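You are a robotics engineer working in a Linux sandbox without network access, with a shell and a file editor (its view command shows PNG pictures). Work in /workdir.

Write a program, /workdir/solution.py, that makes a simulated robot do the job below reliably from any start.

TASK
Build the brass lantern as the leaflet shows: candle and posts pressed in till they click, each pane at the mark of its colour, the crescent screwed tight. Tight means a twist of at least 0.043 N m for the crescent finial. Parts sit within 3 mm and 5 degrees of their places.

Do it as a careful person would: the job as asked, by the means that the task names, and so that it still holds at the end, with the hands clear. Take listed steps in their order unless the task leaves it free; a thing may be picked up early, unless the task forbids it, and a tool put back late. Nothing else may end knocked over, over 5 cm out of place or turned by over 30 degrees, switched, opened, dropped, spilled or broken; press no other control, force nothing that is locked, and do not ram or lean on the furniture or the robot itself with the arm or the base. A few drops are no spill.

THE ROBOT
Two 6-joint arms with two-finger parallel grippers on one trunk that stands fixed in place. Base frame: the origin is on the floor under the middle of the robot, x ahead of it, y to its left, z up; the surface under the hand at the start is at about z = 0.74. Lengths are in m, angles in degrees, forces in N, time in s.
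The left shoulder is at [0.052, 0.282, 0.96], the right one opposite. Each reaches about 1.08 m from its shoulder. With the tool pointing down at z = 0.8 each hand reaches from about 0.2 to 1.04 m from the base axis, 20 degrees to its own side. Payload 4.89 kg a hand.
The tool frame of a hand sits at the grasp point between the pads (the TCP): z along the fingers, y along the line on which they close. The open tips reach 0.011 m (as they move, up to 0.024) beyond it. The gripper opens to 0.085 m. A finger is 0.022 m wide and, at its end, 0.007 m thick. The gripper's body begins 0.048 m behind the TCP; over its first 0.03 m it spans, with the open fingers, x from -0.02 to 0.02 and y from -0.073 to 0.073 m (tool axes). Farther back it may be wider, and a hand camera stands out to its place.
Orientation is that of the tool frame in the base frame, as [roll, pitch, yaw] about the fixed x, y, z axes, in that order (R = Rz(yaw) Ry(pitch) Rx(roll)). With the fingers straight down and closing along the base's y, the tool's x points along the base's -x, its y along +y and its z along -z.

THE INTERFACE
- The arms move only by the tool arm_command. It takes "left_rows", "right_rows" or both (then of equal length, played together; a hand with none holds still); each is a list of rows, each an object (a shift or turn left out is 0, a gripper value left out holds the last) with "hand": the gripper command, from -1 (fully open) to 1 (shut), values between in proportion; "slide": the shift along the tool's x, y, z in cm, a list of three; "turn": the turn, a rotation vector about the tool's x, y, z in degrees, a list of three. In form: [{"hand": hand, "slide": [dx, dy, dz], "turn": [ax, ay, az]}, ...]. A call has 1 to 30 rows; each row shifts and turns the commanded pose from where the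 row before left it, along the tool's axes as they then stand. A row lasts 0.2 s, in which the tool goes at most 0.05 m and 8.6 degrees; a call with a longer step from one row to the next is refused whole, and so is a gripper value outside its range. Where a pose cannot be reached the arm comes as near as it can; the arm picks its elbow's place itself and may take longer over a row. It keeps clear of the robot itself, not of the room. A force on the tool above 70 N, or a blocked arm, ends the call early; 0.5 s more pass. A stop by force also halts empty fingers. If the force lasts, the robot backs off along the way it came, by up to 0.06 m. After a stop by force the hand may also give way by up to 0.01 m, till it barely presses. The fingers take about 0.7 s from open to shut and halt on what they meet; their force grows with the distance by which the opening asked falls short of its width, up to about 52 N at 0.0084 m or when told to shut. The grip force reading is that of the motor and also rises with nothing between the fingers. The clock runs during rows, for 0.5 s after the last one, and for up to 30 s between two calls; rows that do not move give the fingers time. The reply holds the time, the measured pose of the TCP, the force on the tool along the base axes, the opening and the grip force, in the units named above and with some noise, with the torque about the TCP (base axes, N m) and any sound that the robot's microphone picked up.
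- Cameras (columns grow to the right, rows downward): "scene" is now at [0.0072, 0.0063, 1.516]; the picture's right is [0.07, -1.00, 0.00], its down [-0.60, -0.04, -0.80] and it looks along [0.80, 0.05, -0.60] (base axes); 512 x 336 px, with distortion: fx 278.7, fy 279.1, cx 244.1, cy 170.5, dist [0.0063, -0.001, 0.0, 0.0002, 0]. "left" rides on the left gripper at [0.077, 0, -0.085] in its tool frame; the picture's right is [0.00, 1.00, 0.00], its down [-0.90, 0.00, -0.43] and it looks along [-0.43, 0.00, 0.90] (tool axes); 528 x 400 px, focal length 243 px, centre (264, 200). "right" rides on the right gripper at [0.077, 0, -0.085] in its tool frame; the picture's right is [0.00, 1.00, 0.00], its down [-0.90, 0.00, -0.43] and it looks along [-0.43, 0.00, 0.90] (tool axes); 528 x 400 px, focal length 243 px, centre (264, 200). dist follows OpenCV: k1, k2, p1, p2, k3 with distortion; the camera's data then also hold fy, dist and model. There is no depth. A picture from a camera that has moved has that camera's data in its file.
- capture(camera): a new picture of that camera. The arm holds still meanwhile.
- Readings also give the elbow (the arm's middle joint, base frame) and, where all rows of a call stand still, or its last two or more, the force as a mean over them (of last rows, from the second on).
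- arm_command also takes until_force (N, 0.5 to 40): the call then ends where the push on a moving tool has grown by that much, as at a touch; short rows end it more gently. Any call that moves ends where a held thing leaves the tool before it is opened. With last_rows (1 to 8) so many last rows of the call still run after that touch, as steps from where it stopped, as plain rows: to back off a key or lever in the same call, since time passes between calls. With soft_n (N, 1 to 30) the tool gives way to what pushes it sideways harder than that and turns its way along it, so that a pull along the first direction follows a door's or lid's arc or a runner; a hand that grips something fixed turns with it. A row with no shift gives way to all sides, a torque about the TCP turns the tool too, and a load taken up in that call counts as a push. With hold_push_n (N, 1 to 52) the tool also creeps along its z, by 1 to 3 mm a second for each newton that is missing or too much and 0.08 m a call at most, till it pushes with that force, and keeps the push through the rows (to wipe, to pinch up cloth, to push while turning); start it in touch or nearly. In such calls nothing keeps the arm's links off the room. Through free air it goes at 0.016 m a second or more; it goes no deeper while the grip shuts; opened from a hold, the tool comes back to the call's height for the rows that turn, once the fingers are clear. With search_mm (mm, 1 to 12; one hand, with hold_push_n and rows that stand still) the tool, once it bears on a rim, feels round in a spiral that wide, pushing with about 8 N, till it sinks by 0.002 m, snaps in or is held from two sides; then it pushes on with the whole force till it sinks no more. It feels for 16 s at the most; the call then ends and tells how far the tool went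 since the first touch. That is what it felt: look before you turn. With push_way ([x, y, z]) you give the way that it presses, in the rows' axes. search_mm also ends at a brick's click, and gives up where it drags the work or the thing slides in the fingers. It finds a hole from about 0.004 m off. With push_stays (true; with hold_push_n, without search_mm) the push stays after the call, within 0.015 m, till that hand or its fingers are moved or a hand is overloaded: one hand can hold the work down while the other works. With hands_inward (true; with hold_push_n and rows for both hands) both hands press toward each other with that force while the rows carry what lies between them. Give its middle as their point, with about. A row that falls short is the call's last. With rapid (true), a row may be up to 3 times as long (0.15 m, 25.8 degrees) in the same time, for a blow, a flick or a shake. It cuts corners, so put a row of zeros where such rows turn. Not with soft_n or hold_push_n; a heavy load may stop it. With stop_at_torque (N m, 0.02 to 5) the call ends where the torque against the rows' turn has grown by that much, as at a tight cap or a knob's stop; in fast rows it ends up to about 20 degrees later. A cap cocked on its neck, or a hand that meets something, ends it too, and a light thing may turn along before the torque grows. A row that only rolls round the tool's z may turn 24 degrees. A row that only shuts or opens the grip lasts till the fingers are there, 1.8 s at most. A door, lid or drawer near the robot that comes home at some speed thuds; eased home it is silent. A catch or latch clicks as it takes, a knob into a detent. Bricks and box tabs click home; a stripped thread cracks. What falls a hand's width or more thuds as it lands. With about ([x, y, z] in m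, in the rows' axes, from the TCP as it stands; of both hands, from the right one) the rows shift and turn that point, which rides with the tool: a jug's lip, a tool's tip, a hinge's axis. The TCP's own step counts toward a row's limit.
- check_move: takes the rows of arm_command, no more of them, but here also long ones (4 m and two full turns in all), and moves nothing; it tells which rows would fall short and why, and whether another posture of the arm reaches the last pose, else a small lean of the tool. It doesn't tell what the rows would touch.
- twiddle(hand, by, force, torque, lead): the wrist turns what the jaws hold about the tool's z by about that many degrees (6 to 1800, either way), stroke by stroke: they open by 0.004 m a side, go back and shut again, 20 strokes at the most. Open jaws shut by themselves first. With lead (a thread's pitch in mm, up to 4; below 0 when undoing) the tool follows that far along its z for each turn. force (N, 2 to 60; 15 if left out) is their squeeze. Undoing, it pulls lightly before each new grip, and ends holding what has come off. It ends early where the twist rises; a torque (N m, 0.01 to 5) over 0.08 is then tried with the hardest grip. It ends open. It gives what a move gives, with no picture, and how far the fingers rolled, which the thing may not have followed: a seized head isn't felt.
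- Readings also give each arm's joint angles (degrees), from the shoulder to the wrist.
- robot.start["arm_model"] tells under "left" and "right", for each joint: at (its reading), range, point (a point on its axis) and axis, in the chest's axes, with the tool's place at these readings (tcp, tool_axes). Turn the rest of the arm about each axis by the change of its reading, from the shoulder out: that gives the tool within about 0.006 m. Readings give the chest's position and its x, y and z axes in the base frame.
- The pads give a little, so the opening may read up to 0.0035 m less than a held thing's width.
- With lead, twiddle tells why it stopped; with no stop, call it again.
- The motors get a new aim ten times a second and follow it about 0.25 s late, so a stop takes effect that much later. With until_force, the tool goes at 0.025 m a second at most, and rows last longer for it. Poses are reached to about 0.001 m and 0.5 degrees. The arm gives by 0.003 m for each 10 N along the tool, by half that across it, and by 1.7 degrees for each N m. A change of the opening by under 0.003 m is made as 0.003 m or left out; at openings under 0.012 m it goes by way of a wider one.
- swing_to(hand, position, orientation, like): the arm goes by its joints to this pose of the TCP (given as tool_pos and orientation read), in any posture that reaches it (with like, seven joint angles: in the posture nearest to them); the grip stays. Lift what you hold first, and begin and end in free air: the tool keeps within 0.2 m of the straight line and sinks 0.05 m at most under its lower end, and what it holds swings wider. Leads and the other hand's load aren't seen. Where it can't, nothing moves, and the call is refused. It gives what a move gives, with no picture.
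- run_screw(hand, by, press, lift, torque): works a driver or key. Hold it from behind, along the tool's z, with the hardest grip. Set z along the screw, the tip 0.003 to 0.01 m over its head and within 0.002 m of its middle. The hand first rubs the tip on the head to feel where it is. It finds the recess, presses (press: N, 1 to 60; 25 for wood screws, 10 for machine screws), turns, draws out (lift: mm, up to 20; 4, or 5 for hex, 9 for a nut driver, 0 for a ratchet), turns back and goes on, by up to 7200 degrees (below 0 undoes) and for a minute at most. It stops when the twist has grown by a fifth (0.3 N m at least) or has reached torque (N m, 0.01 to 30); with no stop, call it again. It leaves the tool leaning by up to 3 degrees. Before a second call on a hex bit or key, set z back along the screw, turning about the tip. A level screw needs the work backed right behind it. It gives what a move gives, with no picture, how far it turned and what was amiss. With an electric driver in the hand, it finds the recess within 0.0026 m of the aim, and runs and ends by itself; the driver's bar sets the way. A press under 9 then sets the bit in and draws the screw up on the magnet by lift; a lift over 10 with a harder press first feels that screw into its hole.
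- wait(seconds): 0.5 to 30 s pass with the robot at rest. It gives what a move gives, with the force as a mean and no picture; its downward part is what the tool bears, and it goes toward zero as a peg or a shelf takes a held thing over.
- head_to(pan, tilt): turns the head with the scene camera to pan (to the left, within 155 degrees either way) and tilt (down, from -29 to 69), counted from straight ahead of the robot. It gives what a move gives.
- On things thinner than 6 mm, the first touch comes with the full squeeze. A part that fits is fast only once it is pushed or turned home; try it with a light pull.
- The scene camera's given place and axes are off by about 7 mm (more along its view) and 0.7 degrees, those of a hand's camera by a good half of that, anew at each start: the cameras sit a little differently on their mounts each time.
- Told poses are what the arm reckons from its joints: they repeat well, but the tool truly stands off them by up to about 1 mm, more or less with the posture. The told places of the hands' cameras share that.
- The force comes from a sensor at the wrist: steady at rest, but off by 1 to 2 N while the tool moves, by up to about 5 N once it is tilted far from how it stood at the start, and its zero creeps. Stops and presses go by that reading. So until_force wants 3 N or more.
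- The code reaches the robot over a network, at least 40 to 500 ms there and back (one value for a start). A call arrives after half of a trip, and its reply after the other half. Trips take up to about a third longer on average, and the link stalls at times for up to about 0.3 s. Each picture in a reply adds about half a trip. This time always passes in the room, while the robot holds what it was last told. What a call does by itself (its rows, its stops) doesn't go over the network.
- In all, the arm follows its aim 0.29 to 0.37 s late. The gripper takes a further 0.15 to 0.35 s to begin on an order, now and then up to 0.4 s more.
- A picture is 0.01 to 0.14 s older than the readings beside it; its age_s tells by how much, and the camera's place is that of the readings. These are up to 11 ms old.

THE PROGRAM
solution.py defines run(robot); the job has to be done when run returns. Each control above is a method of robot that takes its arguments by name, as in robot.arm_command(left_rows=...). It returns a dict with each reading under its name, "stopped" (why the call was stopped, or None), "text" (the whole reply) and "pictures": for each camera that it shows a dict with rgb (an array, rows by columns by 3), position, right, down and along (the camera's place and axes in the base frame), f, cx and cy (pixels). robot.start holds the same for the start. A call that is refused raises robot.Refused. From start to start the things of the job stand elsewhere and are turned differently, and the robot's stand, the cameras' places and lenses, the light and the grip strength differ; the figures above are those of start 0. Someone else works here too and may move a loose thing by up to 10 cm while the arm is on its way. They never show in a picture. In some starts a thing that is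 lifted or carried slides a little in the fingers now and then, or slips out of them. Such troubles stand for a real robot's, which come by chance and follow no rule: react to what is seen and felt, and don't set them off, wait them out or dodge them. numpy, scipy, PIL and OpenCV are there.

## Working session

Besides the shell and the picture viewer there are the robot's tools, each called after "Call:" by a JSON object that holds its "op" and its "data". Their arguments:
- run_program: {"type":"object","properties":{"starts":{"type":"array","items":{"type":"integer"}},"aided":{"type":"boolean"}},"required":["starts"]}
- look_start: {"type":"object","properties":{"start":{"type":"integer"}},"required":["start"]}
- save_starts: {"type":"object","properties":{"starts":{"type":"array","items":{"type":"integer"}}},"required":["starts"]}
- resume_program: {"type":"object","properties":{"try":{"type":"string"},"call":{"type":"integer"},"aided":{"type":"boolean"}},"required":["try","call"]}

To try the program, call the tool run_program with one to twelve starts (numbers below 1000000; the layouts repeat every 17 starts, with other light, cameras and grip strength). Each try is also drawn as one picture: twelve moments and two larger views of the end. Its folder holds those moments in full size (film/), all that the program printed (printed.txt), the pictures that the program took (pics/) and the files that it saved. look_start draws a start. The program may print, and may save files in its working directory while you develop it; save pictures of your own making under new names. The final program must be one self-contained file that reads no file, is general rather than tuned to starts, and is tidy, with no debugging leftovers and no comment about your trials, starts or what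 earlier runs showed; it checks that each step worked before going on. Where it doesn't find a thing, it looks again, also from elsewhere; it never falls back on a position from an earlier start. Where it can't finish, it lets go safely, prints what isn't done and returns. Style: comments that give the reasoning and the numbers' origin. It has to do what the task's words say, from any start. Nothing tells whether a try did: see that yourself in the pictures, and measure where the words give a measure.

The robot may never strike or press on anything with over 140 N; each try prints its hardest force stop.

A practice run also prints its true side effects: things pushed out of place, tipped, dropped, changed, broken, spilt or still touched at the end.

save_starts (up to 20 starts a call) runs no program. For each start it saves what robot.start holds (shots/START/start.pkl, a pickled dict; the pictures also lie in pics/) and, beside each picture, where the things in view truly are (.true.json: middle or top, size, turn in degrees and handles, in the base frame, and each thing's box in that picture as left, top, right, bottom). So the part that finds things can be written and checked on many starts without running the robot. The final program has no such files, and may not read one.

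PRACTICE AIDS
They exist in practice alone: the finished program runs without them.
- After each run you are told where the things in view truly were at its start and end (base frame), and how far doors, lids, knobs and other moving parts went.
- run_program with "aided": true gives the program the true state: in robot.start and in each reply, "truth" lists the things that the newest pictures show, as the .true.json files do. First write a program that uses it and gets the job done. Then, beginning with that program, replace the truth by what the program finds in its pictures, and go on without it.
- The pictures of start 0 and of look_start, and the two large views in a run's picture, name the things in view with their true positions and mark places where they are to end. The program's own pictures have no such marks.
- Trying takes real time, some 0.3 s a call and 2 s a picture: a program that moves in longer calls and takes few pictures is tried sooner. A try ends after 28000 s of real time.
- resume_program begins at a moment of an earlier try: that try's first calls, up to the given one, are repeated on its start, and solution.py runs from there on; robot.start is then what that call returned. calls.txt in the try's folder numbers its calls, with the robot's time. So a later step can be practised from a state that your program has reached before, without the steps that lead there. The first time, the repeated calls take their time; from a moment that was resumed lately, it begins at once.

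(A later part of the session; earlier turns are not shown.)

View /workdir/view/a.png

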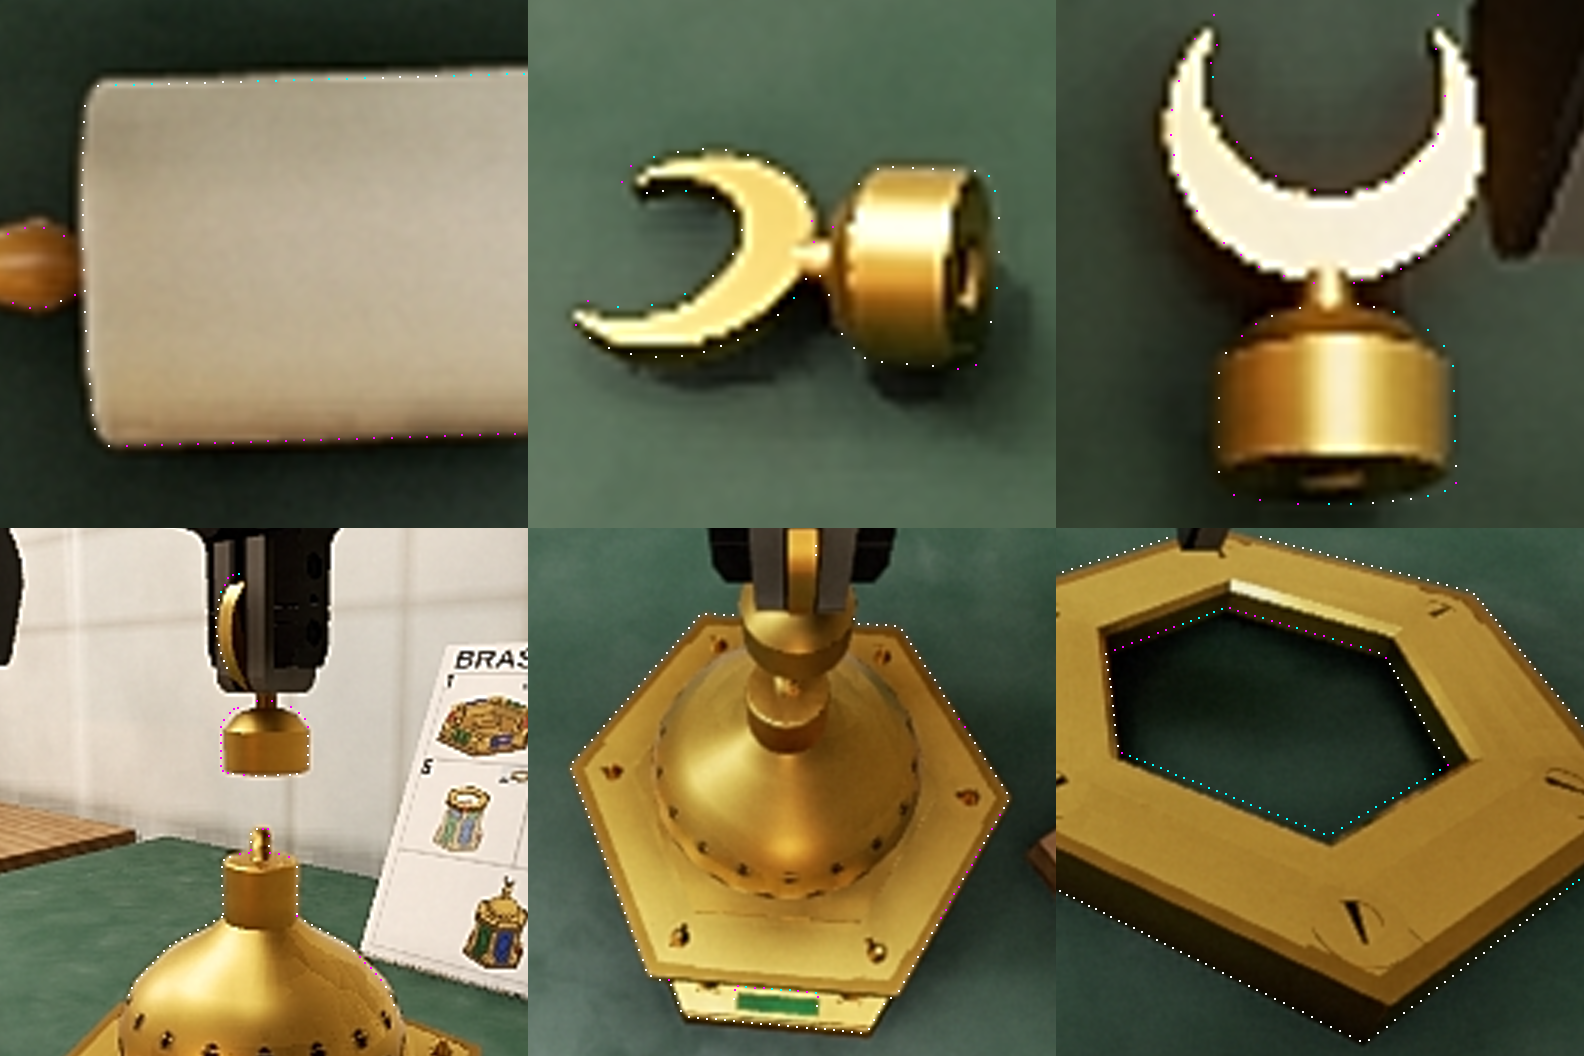

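```bash
cd /workdir; ls; ls src dev runs; cat src/a_shapes.py
```

```text
dev
pics
runs
shots
solution.py
src
start0
view
dev:
build.py
cal0.py
cal_cam.npy
cal_mix.npy
cal_tcp.npy
col.py
eyes15.pkl
kin.py
lib0.py
lib1.py
mont.py
off.py
pk.py
rect.py
sol.py
sv.py
t1.py
t2.py
t3.py
truthw.py

runs:
002_start1
003_start0
004_start0
004_start15
004_start7
005_start15
006_start15
007_start15
008_start15
009_start15
010_start15
011_start15
012_start15
013_start15
014_start15
015_start15
016_start17
016_start18
016_start19
016_start20
016_start21
016_start22

src:
a_shapes.py
b_robot.py
c_vision.py
"""Builds the brass lantern in the leaflet's order: base, candle, posts, panes, crown, dome, crescent.

The parts are known as simple solids. The hand cameras find them on the green table and measure
them again before every grip and every insertion. The base is first set where both hands reach it
from straight above; one hand then works while the other lends its camera from the side.

Lengths are in m (the solids in mm), angles in degrees, forces in N. A pose is a 4 x 4 matrix.
"""
import heapq
from functools import lru_cache

import cv2
import numpy as np
from scipy.optimize import linear_sum_assignment
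from scipy.spatial import ConvexHull, cKDTree
from scipy.spatial.distance import cdist
from scipy.spatial.transform import Rotation

MM = 0.001
TABLE = 0.74  # height of the table top, from the task
UP = np.array([0.0, 0.0, 1.0])


class Trouble(Exception):
    """A step did not work out; the text says which and how."""


# ---------------------------------------------------------------------------------------------
# Poses
# ---------------------------------------------------------------------------------------------

def pose(place=(0, 0, 0), axes=np.eye(3)):
    matrix = np.eye(4)
    matrix[:3, :3], matrix[:3, 3] = axes, place
    return matrix


def shift(x=0.0, y=0.0, z=0.0):
    return pose((x, y, z))


def turn(axis, degrees):
    i, j = {"x": (1, 2), "y": (2, 0), "z": (0, 1)}[axis]
    matrix = np.eye(4)
    matrix[i, i] = matrix[j, j] = np.cos(np.radians(degrees))
    matrix[j, i] = np.sin(np.radians(degrees))
    matrix[i, j] = -matrix[j, i]
    return matrix


def inverse(frame):
    return pose(-frame[:3, 3] @ frame[:3, :3], frame[:3, :3].T)


def carry(frame, points):
    """Points given in a frame, seen from outside it."""
    return np.asarray(points) @ frame[:3, :3].T + frame[:3, 3]


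def nudged(frame, step):
    """The frame shifted by step[:3] and turned by step[3:] (radians), in its own axes."""
    return frame @ pose(step[:3], Rotation.from_rotvec(step[3:]).as_matrix())


def step_between(start, end):
    """The step that nudges start onto end."""
    relative = inverse(start) @ end
    return np.r_[relative[:3, 3], Rotation.from_matrix(relative[:3, :3]).as_rotvec()]


def apart(start, end):
    """Distance and angle between two poses."""
    step = step_between(start, end)
    return np.linalg.norm(step[:3]), np.degrees(np.linalg.norm(step[3:]))


def yaw_of(frame):
    return np.degrees(np.arctan2(frame[1, 0], frame[0, 0]))


def lean_of(frame):
    return np.degrees(np.arccos(np.clip(frame[2, 2], -1, 1)))


def on_table(x, y, yaw):
    return shift(x, y, TABLE) @ turn("z", yaw)


DOWN = turn("y", 180)  # the tool straight down, its camera on the robot's side


# ---------------------------------------------------------------------------------------------
# The parts as unions of convex pieces. Sizes in mm, measured in close pictures and by the jaws.
# A part's frame sits in the middle of its foot with z up; hexagons have a corner on x.
# ---------------------------------------------------------------------------------------------

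STUFFS = ("cloth", "brass", "wood", "white", "red", "green", "blue", "colour")
CLOTH, BRASS, WOOD, WHITE, RED, GREEN, BLUE, COLOUR = range(len(STUFFS))
CORNER = 1 / np.cos(np.radians(30))  # a hexagon's corner radius over its apothem


def block(stuff, xs, ys, zs, yaw=0):
    return [(stuff, carry(turn("z", yaw), [(x, y, z) for x in xs for y in ys for z in zs]))]


def lathe(stuff, profile, sides=16):
    """A convex (radius, height) profile turned about z."""
    angles = np.arange(sides) * 2 * np.pi / sides
    return [(stuff, np.array([(r * np.cos(a), r * np.sin(a), z) for r, z in profile for a in angles]))]


def hexagon(stuff, profile):
    return lathe(stuff, [(apothem * CORNER, z) for apothem, z in profile], 6)


def ring(stuff, radii, zs, sides):
    angles = np.arange(sides + 1) * 2 * np.pi / sides
    return [(stuff, np.array([(r * np.cos(a), r * np.sin(a), z) for r in radii for z in zs for a in angles[k:k + 2]]))
            for k in range(sides)]


class Shape:
    """Convex pieces, arranged for casting rays, finding outlines and keeping clear."""

    def __init__(self, pieces):
        self.stuffs = np.array([stuff for stuff, _ in pieces])
        planes, edges, self.edge_piece, skin = [], [], [], []
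        for index, (_, corners) in enumerate(pieces):
            hull = ConvexHull(corners * MM)
            normals = hull.equations[:, :3]
            planes.append(hull.equations[np.unique(hull.equations.round(5), axis=0, return_index=True)[1]])
            for i, triangle in enumerate(hull.simplices):
                skin.append(self._dotted(hull.points[triangle]))
                for k, j in enumerate(hull.neighbors[i]):
                    if i < j and normals[i] @ normals[j] < 0.9999:
                        edges.append([*hull.points[np.delete(triangle, k)], normals[i], normals[j]])
                        self.edge_piece.append(index)
        self.planes = np.vstack(planes)
        self.first_plane = np.cumsum([0] + [len(p) for p in planes[:-1]])
        self.edges, self.edge_piece = np.array(edges), np.array(self.edge_piece)
        self.corners = np.vstack([corners for _, corners in pieces]) * MM
        self.middle = (self.corners.min(0) + self.corners.max(0)) / 2
        self.radius = np.linalg.norm(self.corners - self.middle, axis=1).max()
        skin = np.vstack(skin)
        self.skin = skin[np.unique((skin / (3 * MM)).round(), axis=0, return_index=True)[1]]

    @staticmethod
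    def _dotted(triangle):
        """Points about 3 mm apart on a triangle."""
        n = int(np.linalg.norm(triangle - np.roll(triangle, 1, 0), axis=1).max() / (3 * MM)) + 1
        i, j = np.triu_indices(n + 1)
        return np.c_[i, j - i, n - j] / n @ triangle

    def cast(self, origin, rays):
        """Where each ray first meets the shape (in ray lengths; inf if never), and which stuff."""
        depth, stuff = np.full(len(rays), np.inf), np.full(len(rays), -1)
        toward = self.middle - origin
        near = toward @ toward - (rays @ toward) ** 2 / (rays ** 2).sum(1) < self.radius ** 2
        if near.any():
            slope = rays[near] @ self.planes[:, :3].T + 1e-12
            cross = -(self.planes[:, :3] @ origin + self.planes[:, 3]) / slope
            enter = np.maximum.reduceat(np.where(slope < 0, cross, -np.inf), self.first_plane, 1)
            leave = np.minimum.reduceat(np.where(slope > 0, cross, np.inf), self.first_plane, 1)
            enter[(enter > leave) | (enter < 0)] = np.inf
            depth[near], stuff[near] = enter.min(1), self.stuffs[enter.argmin(1)]
        return depth, stuff


SOCKET_RADIUS, SLOT_RADIUS = 57.4 * MM, 49.7 * MM
BASE_TOP = 27.8 * MM


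@lru_cache(None)
def base_shape(marks=(COLOUR,) * 6):
    pieces = hexagon(BRASS, [(68.6, 0), (68.6, 4.5), (64.8, 10)]) + hexagon(BRASS, [(43, 6), (43, 12)])
    pieces += ring(BRASS, (42 * CORNER, 64.8 * CORNER), (8, 27.7), 6) + ring(BRASS, (18.5, 22.3), (12, 22), 12)
    for side, stuff in enumerate(marks):
        pieces += block(stuff, (56.3, 63.1), (-16.8, 16.8), (27.6, 27.8), 30 + 60 * side)
        pieces += block(stuff, (64.7, 64.9), (-16.8, 16.8), (14, 24), 30 + 60 * side)
    return Shape(pieces)


@lru_cache(None)
def pane_shape(stuff=COLOUR):
    return Shape(block(BRASS, (-20.4, 20.4), (-2.2, 2.2), (0, 99.1)) + block(stuff, (-17.4, 17.4), (-2.25, 2.25), (3, 96)))


def crescent_pieces():
    """Between a circle of 16.5 mm round z = 37.5 and one of 12.5 mm round z = 42, which meet in the horns."""
    outer, inner = np.radians(np.linspace(-137, 137, 13)), np.radians(np.linspace(-117, 117, 13))
    rims = np.stack([np.c_[16.5 * np.sin(outer), 37.5 - 16.5 * np.cos(outer)],
                     np.c_[12.5 * np.sin(inner), 42 - 12.5 * np.cos(inner)]], 1)
    return [(BRASS, np.array([(x, y, z) for x, z in rims[k:k + 2].reshape(4, 2) for y in (-2, 2)])) for k in range(12)]


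CANDLE = Shape(lathe(WHITE, [(17.8, 0), (17.8, 45)], 20) + lathe(BRASS, [(2, 45), (4.5, 51), (0.5, 63)], 8))
POST = Shape(lathe(BRASS, [(4, 0), (4, 14)], 12) + lathe(BRASS, [(5.3, 14), (5.3, 98)], 12)
             + lathe(BRASS, [(6.7, 14), (6.7, 16), (5.3, 19)], 12) + lathe(BRASS, [(5.3, 51), (6.4, 56), (5.3, 61)], 12)
             + lathe(BRASS, [(5.3, 93), (6.8, 96), (6.8, 98.5)], 12) + lathe(BRASS, [(2.9, 98), (2.9, 106), (0.7, 113)], 12))
CROWN = Shape(ring(BRASS, (36 * CORNER, 62 * CORNER), (5, 14), 6) + ring(BRASS, (58 * CORNER, 62 * CORNER), (0, 5), 6))
DOME = Shape(hexagon(BRASS, [(35, 0), (35, 7.5)]) + hexagon(BRASS, [(43, 7.5), (43, 11.5)])
             + lathe(BRASS, [(35, 11.5), (39, 19), (40, 27), (37, 36), (28, 46), (11, 57)], 24)
             + lathe(BRASS, [(10.4, 55), (10.4, 74)]) + lathe(BRASS, [(2.5, 74), (2.5, 83)], 8))
FINIAL = Shape(lathe(BRASS, [(11.75, 0), (11.75, 12.5), (8.5, 16), (3, 18)]) + lathe(BRASS, [(2, 17), (2, 22)], 8)
               + crescent_pieces())
POST_RACK = Shape(block(WOOD, (-80, 80), (-50, 50), (0, 23.5)))
PANE_RACK = Shape(block(WOOD, (-100, 100), (-55, 55), (0, 26)))
# Where the parts stand in their racks.
POST_HOLES = [shift(x * MM, y * MM, 10 * MM) for y in (-28, 28) for x in (-55, 0, 55)]
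PANE_GROOVES = [shift(x * MM, y * MM, 8 * MM) for y in (-32, 32) for x in (-65, 0, 65)]


def resting(shape, tipped):
    """The pose of a shape that lies tipped like this, its middle over the origin."""
    x, y, _ = carry(tipped, shape.middle)
    return shift(-x, -y, -carry(tipped, shape.corners)[:, 2].min()) @ tipped


class Thing:
    """A part or rack and where it is believed to be."""

    def __init__(self, name, shape, frame=None):
        self.name, self.shape, self.frame = name, shape, frame
        self.holder = None  # the arm that holds it
        self.in_hand = None  # its pose in that arm's tool frame

    @property
    def middle(self):
        return carry(self.frame, self.shape.middle)
```

```bash
cd /workdir; cat src/b_robot.py
```

```text
# ---------------------------------------------------------------------------------------------
# The arms as geometry. Link lengths and joint ranges are those of robot.start["arm_model"].
# ---------------------------------------------------------------------------------------------

UPPER_ARM, FOREARM, WRIST_OFFSET, WRIST_LINK, TOOL_LENGTH = 0.425, 0.392, 0.134, 0.1, 0.2418
# Narrower than the joints' ranges: short of the stretched elbow and of the wrist's singular line.
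JOINT_LOW = np.array([-60, -60, 12, -55, 20, -170])
JOINT_HIGH = np.array([70, 105, 150, 200, 160, 170])
FULL_OPENING = 0.085


def shoulder(side):
    """side is 1 for the right arm and -1 for the left."""
    return np.array([0.06, -0.42 * side, 0.96])


def joints_for(side, tool):
    """The joint angles for a tool pose with the elbow up, or None if it is out of reach."""
    along = tool[:3, 2]
    wrist = tool[:3, 3] - TOOL_LENGTH * along - shoulder(side)
    heading = np.arctan2(wrist[1], wrist[0]) - side * np.arcsin(min(1, WRIST_OFFSET / np.hypot(*wrist[:2])))
    ahead = np.array([np.cos(heading), np.sin(heading), 0])
    across = np.array([-ahead[1], ahead[0], 0])
    link = np.array([-along[2] * across[1], along[2] * across[0], along @ ahead])
    link /= np.linalg.norm(link) + 1e-12
    out, up = (wrist - WRIST_LINK * link) @ ahead, wrist[2] - WRIST_LINK * link[2]
    bend = (out ** 2 + up ** 2 - UPPER_ARM ** 2 - FOREARM ** 2) / (2 * UPPER_ARM * FOREARM)
    elbow = np.arccos(np.clip(bend, -1, 1))
    lift = np.arctan2(out, up) - np.arctan2(FOREARM * np.sin(elbow), UPPER_ARM + FOREARM * np.cos(elbow))
    return np.degrees([side * heading, lift, elbow, lift + elbow + np.arctan2(link[2], link @ ahead),
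                       np.arccos(np.clip(side * along @ across, -1, 1)),
                       side * np.arctan2(link @ tool[:3, 1], -link @ tool[:3, 0])])


def within_reach(joints):
    return bool(np.all(joints > JOINT_LOW) and np.all(joints < JOINT_HIGH))


def skeleton(side, joints):
    """The tool's pose and the arm's links, each as (one end, other end, radius)."""
    heading, lift, elbow, pitch, swing, roll = np.radians(joints) * [side, 1, 1, 1, 1, side]
    ahead = np.array([np.cos(heading), np.sin(heading), 0])
    across = np.array([-ahead[1], ahead[0], 0])
    inward = side * across
    bend = shoulder(side) + UPPER_ARM * (np.sin(lift) * ahead + np.cos(lift) * UP)
    end = bend + FOREARM * (np.sin(lift + elbow) * ahead + np.cos(lift + elbow) * UP)
    slope = pitch - lift - elbow
    link = np.cos(slope) * ahead + np.sin(slope) * UP
    knuckle = end + WRIST_OFFSET * inward
    wrist = knuckle + WRIST_LINK * link
    along = np.cos(swing) * inward + np.sin(swing) * (np.sin(slope) * ahead - np.cos(slope) * UP)
    x = -np.cos(roll) * link - np.sin(roll) * np.cross(along, link)
    tool = pose(wrist + TOOL_LENGTH * along, np.c_[x, np.cross(along, x), along])
    # The radii and the housings that stand out past the joints are judged from pictures of the arm.
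    return tool, [(shoulder(side) + 0.138 * inward, bend + 0.138 * inward, 0.06),
                  (bend + 0.16 * inward, bend, 0.062), (bend, end, 0.045),
                  (end - 0.025 * inward, knuckle, 0.045), (knuckle - 0.025 * link, wrist, 0.045),
                  (wrist - 0.025 * along, wrist + 0.11 * along, 0.043)]


def tip_reach(opening):
    """How far the fingertips stand beyond the TCP: they swing forward as the jaws shut (felt on the table)."""
    return np.interp(opening, [0.01, 0.036, 0.06, 0.085], [0.0244, 0.0229, 0.0187, 0.0106])


def packed(xs, ys, zs, radius):
    """Balls (x, y, z, radius) that fill a box."""
    rows = [np.linspace(min(ends) + radius, max(ends) - radius, int(np.ceil(np.ptp(ends) / radius / 1.2 - 0.66)))
            for ends in (xs, ys, zs)]
    return [(x, y, z, radius) for x in rows[0] for y in rows[1] for z in rows[2]]


@lru_cache(None)
def gripper_balls(opening_mm):
    """The gripper in its tool frame: the task's sizes, completed from pictures of one hand by the other."""
    tip, pad = tip_reach(opening_mm * MM) / MM, opening_mm / 2
    finger = packed((-11, 11), (pad, pad + 7), (tip - 38, tip), 3.5)
    finger += packed((-11, 11), (pad + 4, pad + 13), (tip - 38, tip - 6.5), 4.5)
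    finger += packed((-19, 19), (pad, pad + 30), (-60, tip - 37), 8)
    finger += packed((-20, 20), (25, 66 + 0.085 * opening_mm), (-100, tip - 55), 12)
    balls = finger + [(x, -y, z, r) for x, y, z, r in finger] + packed((-20, 20), (-38, 38), (-95, -48), 13)
    balls += [(0, 0, -118, 40)] + packed((35, 102), (-22, 22), (-122, -86), 12) + packed((-60, -30), (-20, 20), (-127, -81), 12)
    return np.array(balls) * MM


def arm_balls(side, joints, opening):
    """The tool's pose and the whole arm as balls."""
    tool, links = skeleton(side, joints)
    gripper = gripper_balls(round(opening / MM))
    balls = [np.c_[carry(tool, gripper[:, :3]), gripper[:, 3]]]
    for start, end, radius in links:
        share = np.linspace(0, 1, int(np.linalg.norm(end - start) / 0.035) + 2)[:, None]
        balls.append(np.c_[start + share * (end - start), np.full(len(share), radius)])
    return tool, np.vstack(balls)
```

```bash
cd /workdir; cat src/c_vision.py
```

```text
# ---------------------------------------------------------------------------------------------
# Seeing: colours, outlines, and fitting the solids to them
# ---------------------------------------------------------------------------------------------

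FOCAL, CENTRE = 243.0, np.array([264.0, 200.0])  # the hand cameras, from the task
MOUNT = shift(0.077, 0, -0.085) @ turn("y", -25.5) @ turn("z", 90)  # camera axes: right, down, along


def ramp(value, none, full):
    return np.clip((value - none) / (full - none), 0, 1)


def hues(rgb):
    """Log ratios red to green and blue to green, which shade hardly changes. The 8 calms dark pixels."""
    logs = np.log(rgb + np.float32(8))
    return logs[..., 0] - logs[..., 1], logs[..., 2] - logs[..., 1]


class Eye:
    """What is particular to one hand camera: how it sits on the tool and its colour cast."""

    def __init__(self, rgb):
        self.mount = MOUNT
        u, v = hues(rgb.astype(np.float32))
        cloth = (u + v < -0.25) & (u < -0.05) & (v < 0) & (rgb[..., 1] > 40)
        self.cloth_hue = (np.median(u[cloth]), np.median(v[cloth])) if cloth.mean() > 0.05 else (-0.22, -0.21)

    def likeness(self, rgb):
        """For each pixel and stuff, 0 to 1. Hues count from the cloth's, which takes the colour cast out:
        grey then lies at (0.22, 0.2), wood near (0.5, -0.2), brass from (0.3, -0.2) to (0.7, -2)."""
        u, v = hues(rgb)
        u, v, light = u - self.cloth_hue[0], v - self.cloth_hue[1], rgb.max(-1)
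        warm, lit = u - v, ramp(light, 25, 45)
        cloth = (ramp(abs(warm), 0.3, 0.15) * ramp(u + v, 0.36, 0.24) * ramp(u + v, -0.9, -0.6)
                 * ramp(light, 10, 22) * ramp(light, 215, 190))
        red = ramp(u + 0.4 * v, 0.5, 0.75) * lit
        green = ramp(u + v, -0.35, -0.6) * ramp(u, 0.15, -0.05) * lit
        blue = ramp(v, 0.3, 0.48) * lit
        yellow = ramp(warm, 0.25, 0.55) * ramp(u, -0.05, 0.15) * (1 - 0.8 * red)
        woody = ramp(u + 0.4 * v, 0.26, 0.36) * ramp(v, -1.2, -0.8)
        brass = np.maximum(yellow * (1 - 0.7 * woody), 0.8 * ramp(light, 220, 245) * (1 - woody))  # it may glare white
        white = ramp(u, 0.1, 0.18) * ramp(warm, 0.6, 0.4) * ramp(light, 45, 80) * (1 - blue)
        return np.stack([cloth, brass, yellow * woody, white, red, green, blue, np.max([red, green, blue], 0)]).astype(np.float32)


def sample(image, pixels):
    """The image at fractional pixels (an array ... x 2 with two leading axes); 0 outside."""
    return cv2.remap(image, np.ascontiguousarray(pixels, np.float32), None, cv2.INTER_LINEAR)


class View:
    """One picture, with the tool's pose and the robot's bulk at that moment."""

    def __init__(self, eye, rgb, tool, balls):
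        self.eye, self.tool, self.balls = eye, tool, balls
        rgb = cv2.GaussianBlur(rgb.astype(np.float32), (0, 0), 0.6)
        self.like = eye.likeness(rgb)
        self.light = rgb.mean(-1)
        # Shiny brass is full of light and dark bands, so edges are taken mostly from the colour.
        self.tone = rgb - 0.8 * self.light[..., None]
        self.robot_depth = self._robot_depth()

    @property
    def camera(self):
        return self.tool @ self.eye.mount

    def _robot_depth(self):
        depth = np.full(self.light.shape, np.inf, np.float32)
        centres = carry(inverse(self.camera), self.balls[:, :3])
        for k in np.argsort(-centres[:, 2]):
            centre, radius = centres[k], self.balls[k, 3] + 1.5 * MM
            if centre[2] > 1.3 * radius:
                scale = FOCAL / centre[2]
                stretch = np.linalg.norm(centre) / centre[2]
                cv2.ellipse(depth, (tuple(centre[:2] * scale + CENTRE), (2 * radius * scale * stretch, 2 * radius * scale),
                                    np.degrees(np.arctan2(centre[1], centre[0]))), float(centre[2] - radius), -1)
        return depth

    def project(self, points, camera=None):
        """Pixels and depths of points in the base frame."""
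        local = carry(inverse(self.camera if camera is None else camera), points)
        return local[..., :2] / np.maximum(local[..., 2:], 1e-3) * FOCAL + CENTRE, local[..., 2]

    def shows(self, pixels, depth, border=4):
        """Whether points lie in the picture and in front of the robot."""
        size = np.array(self.light.shape[::-1])
        index = np.clip(pixels, 0, size - 1).astype(int)
        inside = np.all((pixels > border) & (pixels < size - 1 - border), -1) & (depth > 0.05)
        return inside & (self.robot_depth[index[..., 1], index[..., 0]] > depth)

    def cast(self, things, pixels, camera=None):
        """Depth, stuff and index of the first of the things at each pixel."""
        camera = self.camera if camera is None else camera
        rays = np.c_[(pixels - CENTRE) / FOCAL, np.ones(len(pixels))]
        depth, stuff, owner = np.full(len(rays), np.inf), np.full(len(rays), CLOTH), np.full(len(rays), -1)
        for index, thing in enumerate(things):
            local = inverse(thing.frame) @ camera
            hit, hit_stuff = thing.shape.cast(local[:3, 3], rays @ local[:3, :3].T)
            first = hit < depth
            depth[first], stuff[first], owner[first] = hit[first], hit_stuff[first], index
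        return depth, stuff, owner

    def faces(self, thing, things):
        """For pixels where the thing should show: the stuff expected there, and their likeness to each stuff."""
        pixels, _ = self.project(carry(thing.frame, thing.shape.skin[::len(thing.shape.skin) // 700 + 1]))
        depth, stuff, owner = self.cast(things, pixels)
        seen = (owner == things.index(thing)) & self.shows(pixels, depth)
        index = pixels[seen].round().astype(int)
        return stuff[seen], self.like[:, index[:, 1], index[:, 0]]


class Outline:
    """Points on a thing's edges at which this view should show a change of stuff."""

    def __init__(self, view, camera, thing, things):
        shape, local = thing.shape, inverse(thing.frame) @ camera
        start, end, one, other = shape.edges.transpose(1, 0, 2)
        facing = [((local[:3, 3] - start) * normal).sum(1) > 0 for normal in (one, other)]
        rim = facing[0] != facing[1]
        start, end, outward, stuff = start[rim], end[rim], (one + other)[rim], shape.stuffs[shape.edge_piece[rim]]

        def project(points):
            return view.project(points, local)

        # One point to every 3 pixels; the golden ratio spreads the remainders over short edges.
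        lengths = np.minimum(np.linalg.norm(project(end)[0] - project(start)[0], axis=1), 300)
        counts = (lengths / 3 + np.arange(len(lengths)) * 0.618 % 1).astype(int)
        edge = np.repeat(np.arange(len(counts)), counts)
        share = (np.arange(len(edge)) - (np.cumsum(counts) - counts)[edge] + 0.5) / counts[edge]
        points = start[edge] + share[:, None] * (end - start)[edge]
        pixels, depth = project(points)
        run = project(points + 0.01 * (end - start)[edge])[0] - pixels
        normals = run[:, ::-1] * [1, -1] / (np.linalg.norm(run, axis=1, keepdims=True) + 1e-12)
        normals *= np.sign(((project(points + 1e-4 * outward[edge])[0] - pixels) * normals).sum(1))[:, None]
        keep = view.shows(pixels + 2 * normals, depth) & view.shows(pixels - 2 * normals, depth)
        points, pixels, depth, normals, stuff = points[keep], pixels[keep], depth[keep], normals[keep], stuff[edge][keep]
        probes = np.vstack([pixels + offset * normals for offset in (-1.2, 0.3, 1.8)])
        hit, hit_stuff, owner = (a.reshape(3, -1) for a in view.cast(things, probes, camera))
        keep = ((owner[0] == things.index(thing)) & (hit_stuff[0] == stuff) & (hit[1] > depth - 3 * MM)
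                & (hit_stuff[1] != stuff) & (hit_stuff[2] != stuff) & (hit[2] > depth - 12 * MM))
        self.thing, self.points, self.pixels, self.normals = thing, points[keep], pixels[keep], normals[keep]
        self.inside, self.outside = stuff[keep], hit_stuff[2][keep]

    def scan(self, view, span):
        """Along each point's normal: offsets (pixels), the colour change there, and how well it suits the edge."""
        offsets = np.arange(-span - 1.5, span + 1.6, 0.5)
        pixels = self.pixels[:, None] + offsets[:, None] * self.normals[:, None]
        tone, light = sample(view.tone, pixels), sample(view.light, pixels)
        like = np.array([sample(layer, pixels) for layer in view.like])
        rows = np.arange(len(pixels))
        inside, outside = like[self.inside, rows], like[self.outside, rows]
        outside = np.maximum(outside, 0.6 * (1 - inside))  # the room, the robot or a shadow may lie behind
        change = np.linalg.norm(tone[:, 5:-1] - tone[:, 1:-5], axis=-1)
        contrast = np.tanh(change / (0.3 * light[:, 3:-3] + 10))
        return offsets[3:-3], change, contrast * (0.15 + 0.85 * inside[:, :-6]) * (0.15 + 0.85 * outside[:, 6:])


def best_slide(scans, normals, span):
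    """The shift in the picture that lays the most points on suitable edges."""
    offsets, suit = scans[0][0], np.vstack([scan[2] for scan in scans])
    steps = np.arange(-int(span), int(span) + 1)
    slides = np.array([(a, b) for a in steps for b in steps if np.hypot(a, b) <= span])
    index = ((slides @ normals.T - offsets[0]) * 2).round().astype(int).clip(0, len(offsets) - 1)
    score = suit[np.arange(len(normals)), index].sum(1)
    return slides[np.argmax(score * (1 - 0.2 * (slides ** 2).sum(1) / span ** 2))]


def pick_edges(scan, expected, width):
    """The best edge near the expected offset for each point, to a fraction of a pixel, and its weight."""
    offsets, change, suit = scan
    best = (suit * np.exp(-0.5 * ((offsets - expected[:, None]) / width) ** 2)).argmax(1)
    near = change * (abs(offsets - offsets[best][:, None]) < 1.6)
    peak = np.maximum(near - 0.6 * near.max(1, keepdims=True), 0) + 1e-9 * (near > 0)
    return peak @ offsets / (peak.sum(1) + 1e-12), ramp(suit[np.arange(len(best)), best], 0.12, 0.5)


class Guess:
    """Things that move as one, and by how much they may be off: mm along and degrees about the axes of a pivot."""

    def __init__(self, things, spread, pivot=None):
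        self.things, self.frames = things, [thing.frame for thing in things]
        self.pivot = shift(*things[0].middle) if pivot is None else pivot
        self.spread = np.r_[np.array(spread[:3]) * MM, np.radians(spread[3:])] + 1e-6
        self.points = 0  # after a fit: how many outline points should show,
        self.support = 0.0  # and which share of them lies on an edge

    def place(self, step):
        move = nudged(self.pivot, step) @ inverse(self.pivot)
        for thing, frame in zip(self.things, self.frames):
            thing.frame = move @ frame

    def undo(self):
        self.place(np.zeros(6))


def fit(guesses, views, things, span=8, mount_spread=(0, 0), view_spread=None):
    """Moves the guesses until their outlines lie on the pictures' edges (robust least squares).

    span is how far off they may appear, in pixels. With mount_spread (mm, degrees) the cameras' seats are
    fitted too. view_spread gives for each view by how many mm its told pose may be off."""
    def spread(mm, degrees):
        return np.repeat([mm * MM, np.radians(degrees)], 3) + 1e-6

    eyes = list(dict.fromkeys(view.eye for view in views))
    mounts = [eye.mount for eye in eyes]
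    view_spread = [0.5] * len(views) if view_spread is None else view_spread
    spreads = np.array([guess.spread for guess in guesses] + [spread(*mount_spread)] * len(eyes)
                       + [spread(mm, 0.1 * mm) for mm in view_spread])
    steps = np.zeros_like(spreads)

    def camera(v):
        e = eyes.index(views[v].eye)
        return nudged(views[v].tool @ nudged(mounts[e], steps[len(guesses) + e]), steps[v - len(views)])

    for stage, width in enumerate((3, 2, 1.3, 1)):
        reach = span if stage == 0 else span / 2 if stage == 1 else 0
        matches = []
        for g, guess in enumerate(guesses):
            for v, view in enumerate(views):
                outlines = [Outline(view, camera(v), thing, things) for thing in guess.things]
                outlines = [outline for outline in outlines if len(outline.points)]
                if not outlines:
                    continue
                scans = [outline.scan(view, np.ceil(reach + 2 * width)) for outline in outlines]
                normals = np.vstack([outline.normals for outline in outlines])
                slide = best_slide(scans, normals, reach) if reach and len(normals) > 15 else np.zeros(2)
                for outline, scan in zip(outlines, scans):
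                    offset, weight = pick_edges(scan, outline.normals @ slide, width)
                    matches.append((g, v, outline, outline.pixels + offset[:, None] * outline.normals, weight))
        for softness in (4 * width, width, 0.6 * width, 0.6 * width):
            hessian = np.diag(spreads.ravel() ** -2.0)
            gradient = steps.ravel() * spreads.ravel() ** -2.0
            tally = np.zeros((len(guesses), 2))
            for g, v, outline, found, weight in matches:
                seat, pivot = camera(v), nudged(guesses[g].pivot, steps[g])
                world = carry(outline.thing.frame, outline.points)
                local = carry(inverse(seat), world)
                miss = ((local[:, :2] / local[:, 2:] * FOCAL + CENTRE - found) * outline.normals).sum(1)
                slope = FOCAL / local[:, 2:] * np.c_[outline.normals, -(outline.normals * local[:, :2]).sum(1) / local[:, 2]]
                own = slope @ seat[:3, :3].T @ pivot[:3, :3]
                by_camera = -np.c_[slope, np.cross(local, slope)]
                jacobian = np.c_[own, np.cross(carry(inverse(pivot), world), own), by_camera, by_camera]
                blocks = [g, len(guesses) + eyes.index(views[v].eye), len(steps) - len(views) + v]
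                columns = (6 * np.array(blocks)[:, None] + np.arange(6)).ravel()
                trust = weight / (1 + (miss / softness) ** 2)  # one point counts as good to about a pixel
                hessian[np.ix_(columns, columns)] += jacobian.T @ (jacobian * trust[:, None])
                gradient[columns] += jacobian.T @ (miss * trust)
                tally[g] += len(miss), weight @ ramp(abs(miss), 1.8, 0.8)
            steps -= np.linalg.solve(hessian, gradient).reshape(-1, 6)
            for guess, step in zip(guesses, steps):
                guess.place(step)
    for guess, (points, agreeing) in zip(guesses, tally):
        guess.points, guess.support = int(points), agreeing / max(points, 1)
    if mount_spread[0]:
        for e, eye in enumerate(eyes):
            eye.mount = nudged(mounts[e], steps[len(guesses) + e])


class TableMap:
    """The views laid over the table at chosen heights. A surface looks alike in all views at its own height,
    and a place is empty if any view sees the cloth through it."""

    CELL, LAYER, PAD = 3 * MM, 8 * MM, 50
    XS, YS = np.arange(0.45, 1.3, CELL), np.arange(-0.7, 0.7, CELL)  # all that the arms can reach

    def __init__(self, views):
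        self.views, self.layers = views, {}

    def layer(self, level):
        """Each stuff's mean likeness over the views; for the cloth the greatest."""
        if level not in self.layers:
            points = np.stack(np.broadcast_arrays(self.XS[:, None], self.YS, TABLE + level * self.LAYER), -1)
            total, count = np.zeros((len(STUFFS), *points.shape[:2]), np.float32), 0
            for view in self.views:
                pixels, depth = view.project(points)
                shown = view.shows(pixels, depth) & (depth < 0.65)
                pixels[~shown] = -9
                like = np.array([sample(layer, pixels) for layer in view.like])
                total[CLOTH] = np.maximum(total[CLOTH], like[CLOTH])
                total[1:] += like[1:]
                count = count + shown
            total[1:] /= np.maximum(count, min(2, len(self.views)))
            self.layers[level] = np.pad(total, ((0, 0), (self.PAD,) * 2, (self.PAD,) * 2))
        return self.layers[level]

    def distance_to(self, things):
        """For each cell, how far it lies from the nearest of the things, seen from above."""
        free = np.ones((len(self.XS), len(self.YS)), np.uint8)
        for thing in things:
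            cells = ((carry(thing.frame, thing.shape.skin)[:, :2] - [self.XS[0], self.YS[0]]) / self.CELL).round().astype(int)
            free[cells[:, 0].clip(0, len(self.XS) - 1), cells[:, 1].clip(0, len(self.YS) - 1)] = 0
        return cv2.distanceTransform(free, cv2.DIST_L2, 5) * self.CELL

    def search(self, layout, period, known, count=3):
        """The best few (score, pose on the table) for a layout, a list of (shape, pose over the table).
        period is the turn after which it looks the same; known things are not searched again."""
        probes = self._probes(layout)
        best, best_yaw = np.zeros((len(self.XS), len(self.YS)), np.float32), np.zeros((len(self.XS), len(self.YS)))
        for yaw in np.arange(0, period, 6 if period < 360 else 12):
            score = 1
            for stuff, points in probes.items():
                cells = (carry(turn("z", yaw), points) / [self.CELL, self.CELL, self.LAYER]).round().astype(int)
                total = sum(self.layer(level)[stuff, i + self.PAD:, j + self.PAD:][:len(self.XS), :len(self.YS)]
                            for i, j, level in cells)
                score = score * (total / len(cells)) ** (2 if stuff == CLOTH else 1 / (len(probes) - 1))
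            best_yaw[score > best] = yaw
            best = np.maximum(best, score)
        best[self.distance_to(known) < 8 * MM] = 0
        peaks = []
        for _ in range(count):
            i, j = np.unravel_index(best.argmax(), best.shape)
            peaks.append((best[i, j], on_table(self.XS[i], self.YS[j], best_yaw[i, j])))
            best[max(i - 8, 0):i + 9, max(j - 8, 0):j + 9] = 0
        return peaks

    @staticmethod
    def _probes(layout):
        """For each stuff, some points of it that show from above; for the cloth, a margin round the layout."""
        pick = np.random.default_rng(0)
        skin = np.vstack([carry(frame, shape.skin) for shape, frame in layout])
        points, stuffs = [], []
        for yaw in range(0, 360, 60):
            origin = carry(turn("z", yaw), [0.25, 0, 0.4])
            rays = pick.choice(skin, 300) - origin
            hits = [shape.cast(carry(inverse(frame), origin), rays @ frame[:3, :3]) for shape, frame in layout]
            depth, stuff = np.array(hits).transpose(1, 0, 2)
            first = (depth.argmin(0), np.arange(len(rays)))
            met = np.isfinite(depth[first])
            points.append(origin + rays[met] * depth[first][met, None])
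            stuffs.append(stuff[first][met].astype(int))
        points, stuffs = np.vstack(points), np.concatenate(stuffs)
        probes = {stuff: pick.choice(points[stuffs == stuff], 50) for stuff in set(stuffs) if (stuffs == stuff).mean() > 0.05}
        around = pick.uniform(skin.min(0) - 0.015, skin.max(0) + 0.015, (4000, 3)) * [1, 1, 0]
        distance = cKDTree(skin[:, :2]).query(around[:, :2])[0]
        return {**probes, CLOTH: around[(distance > 7 * MM) & (distance < 15 * MM)][:50]}
```

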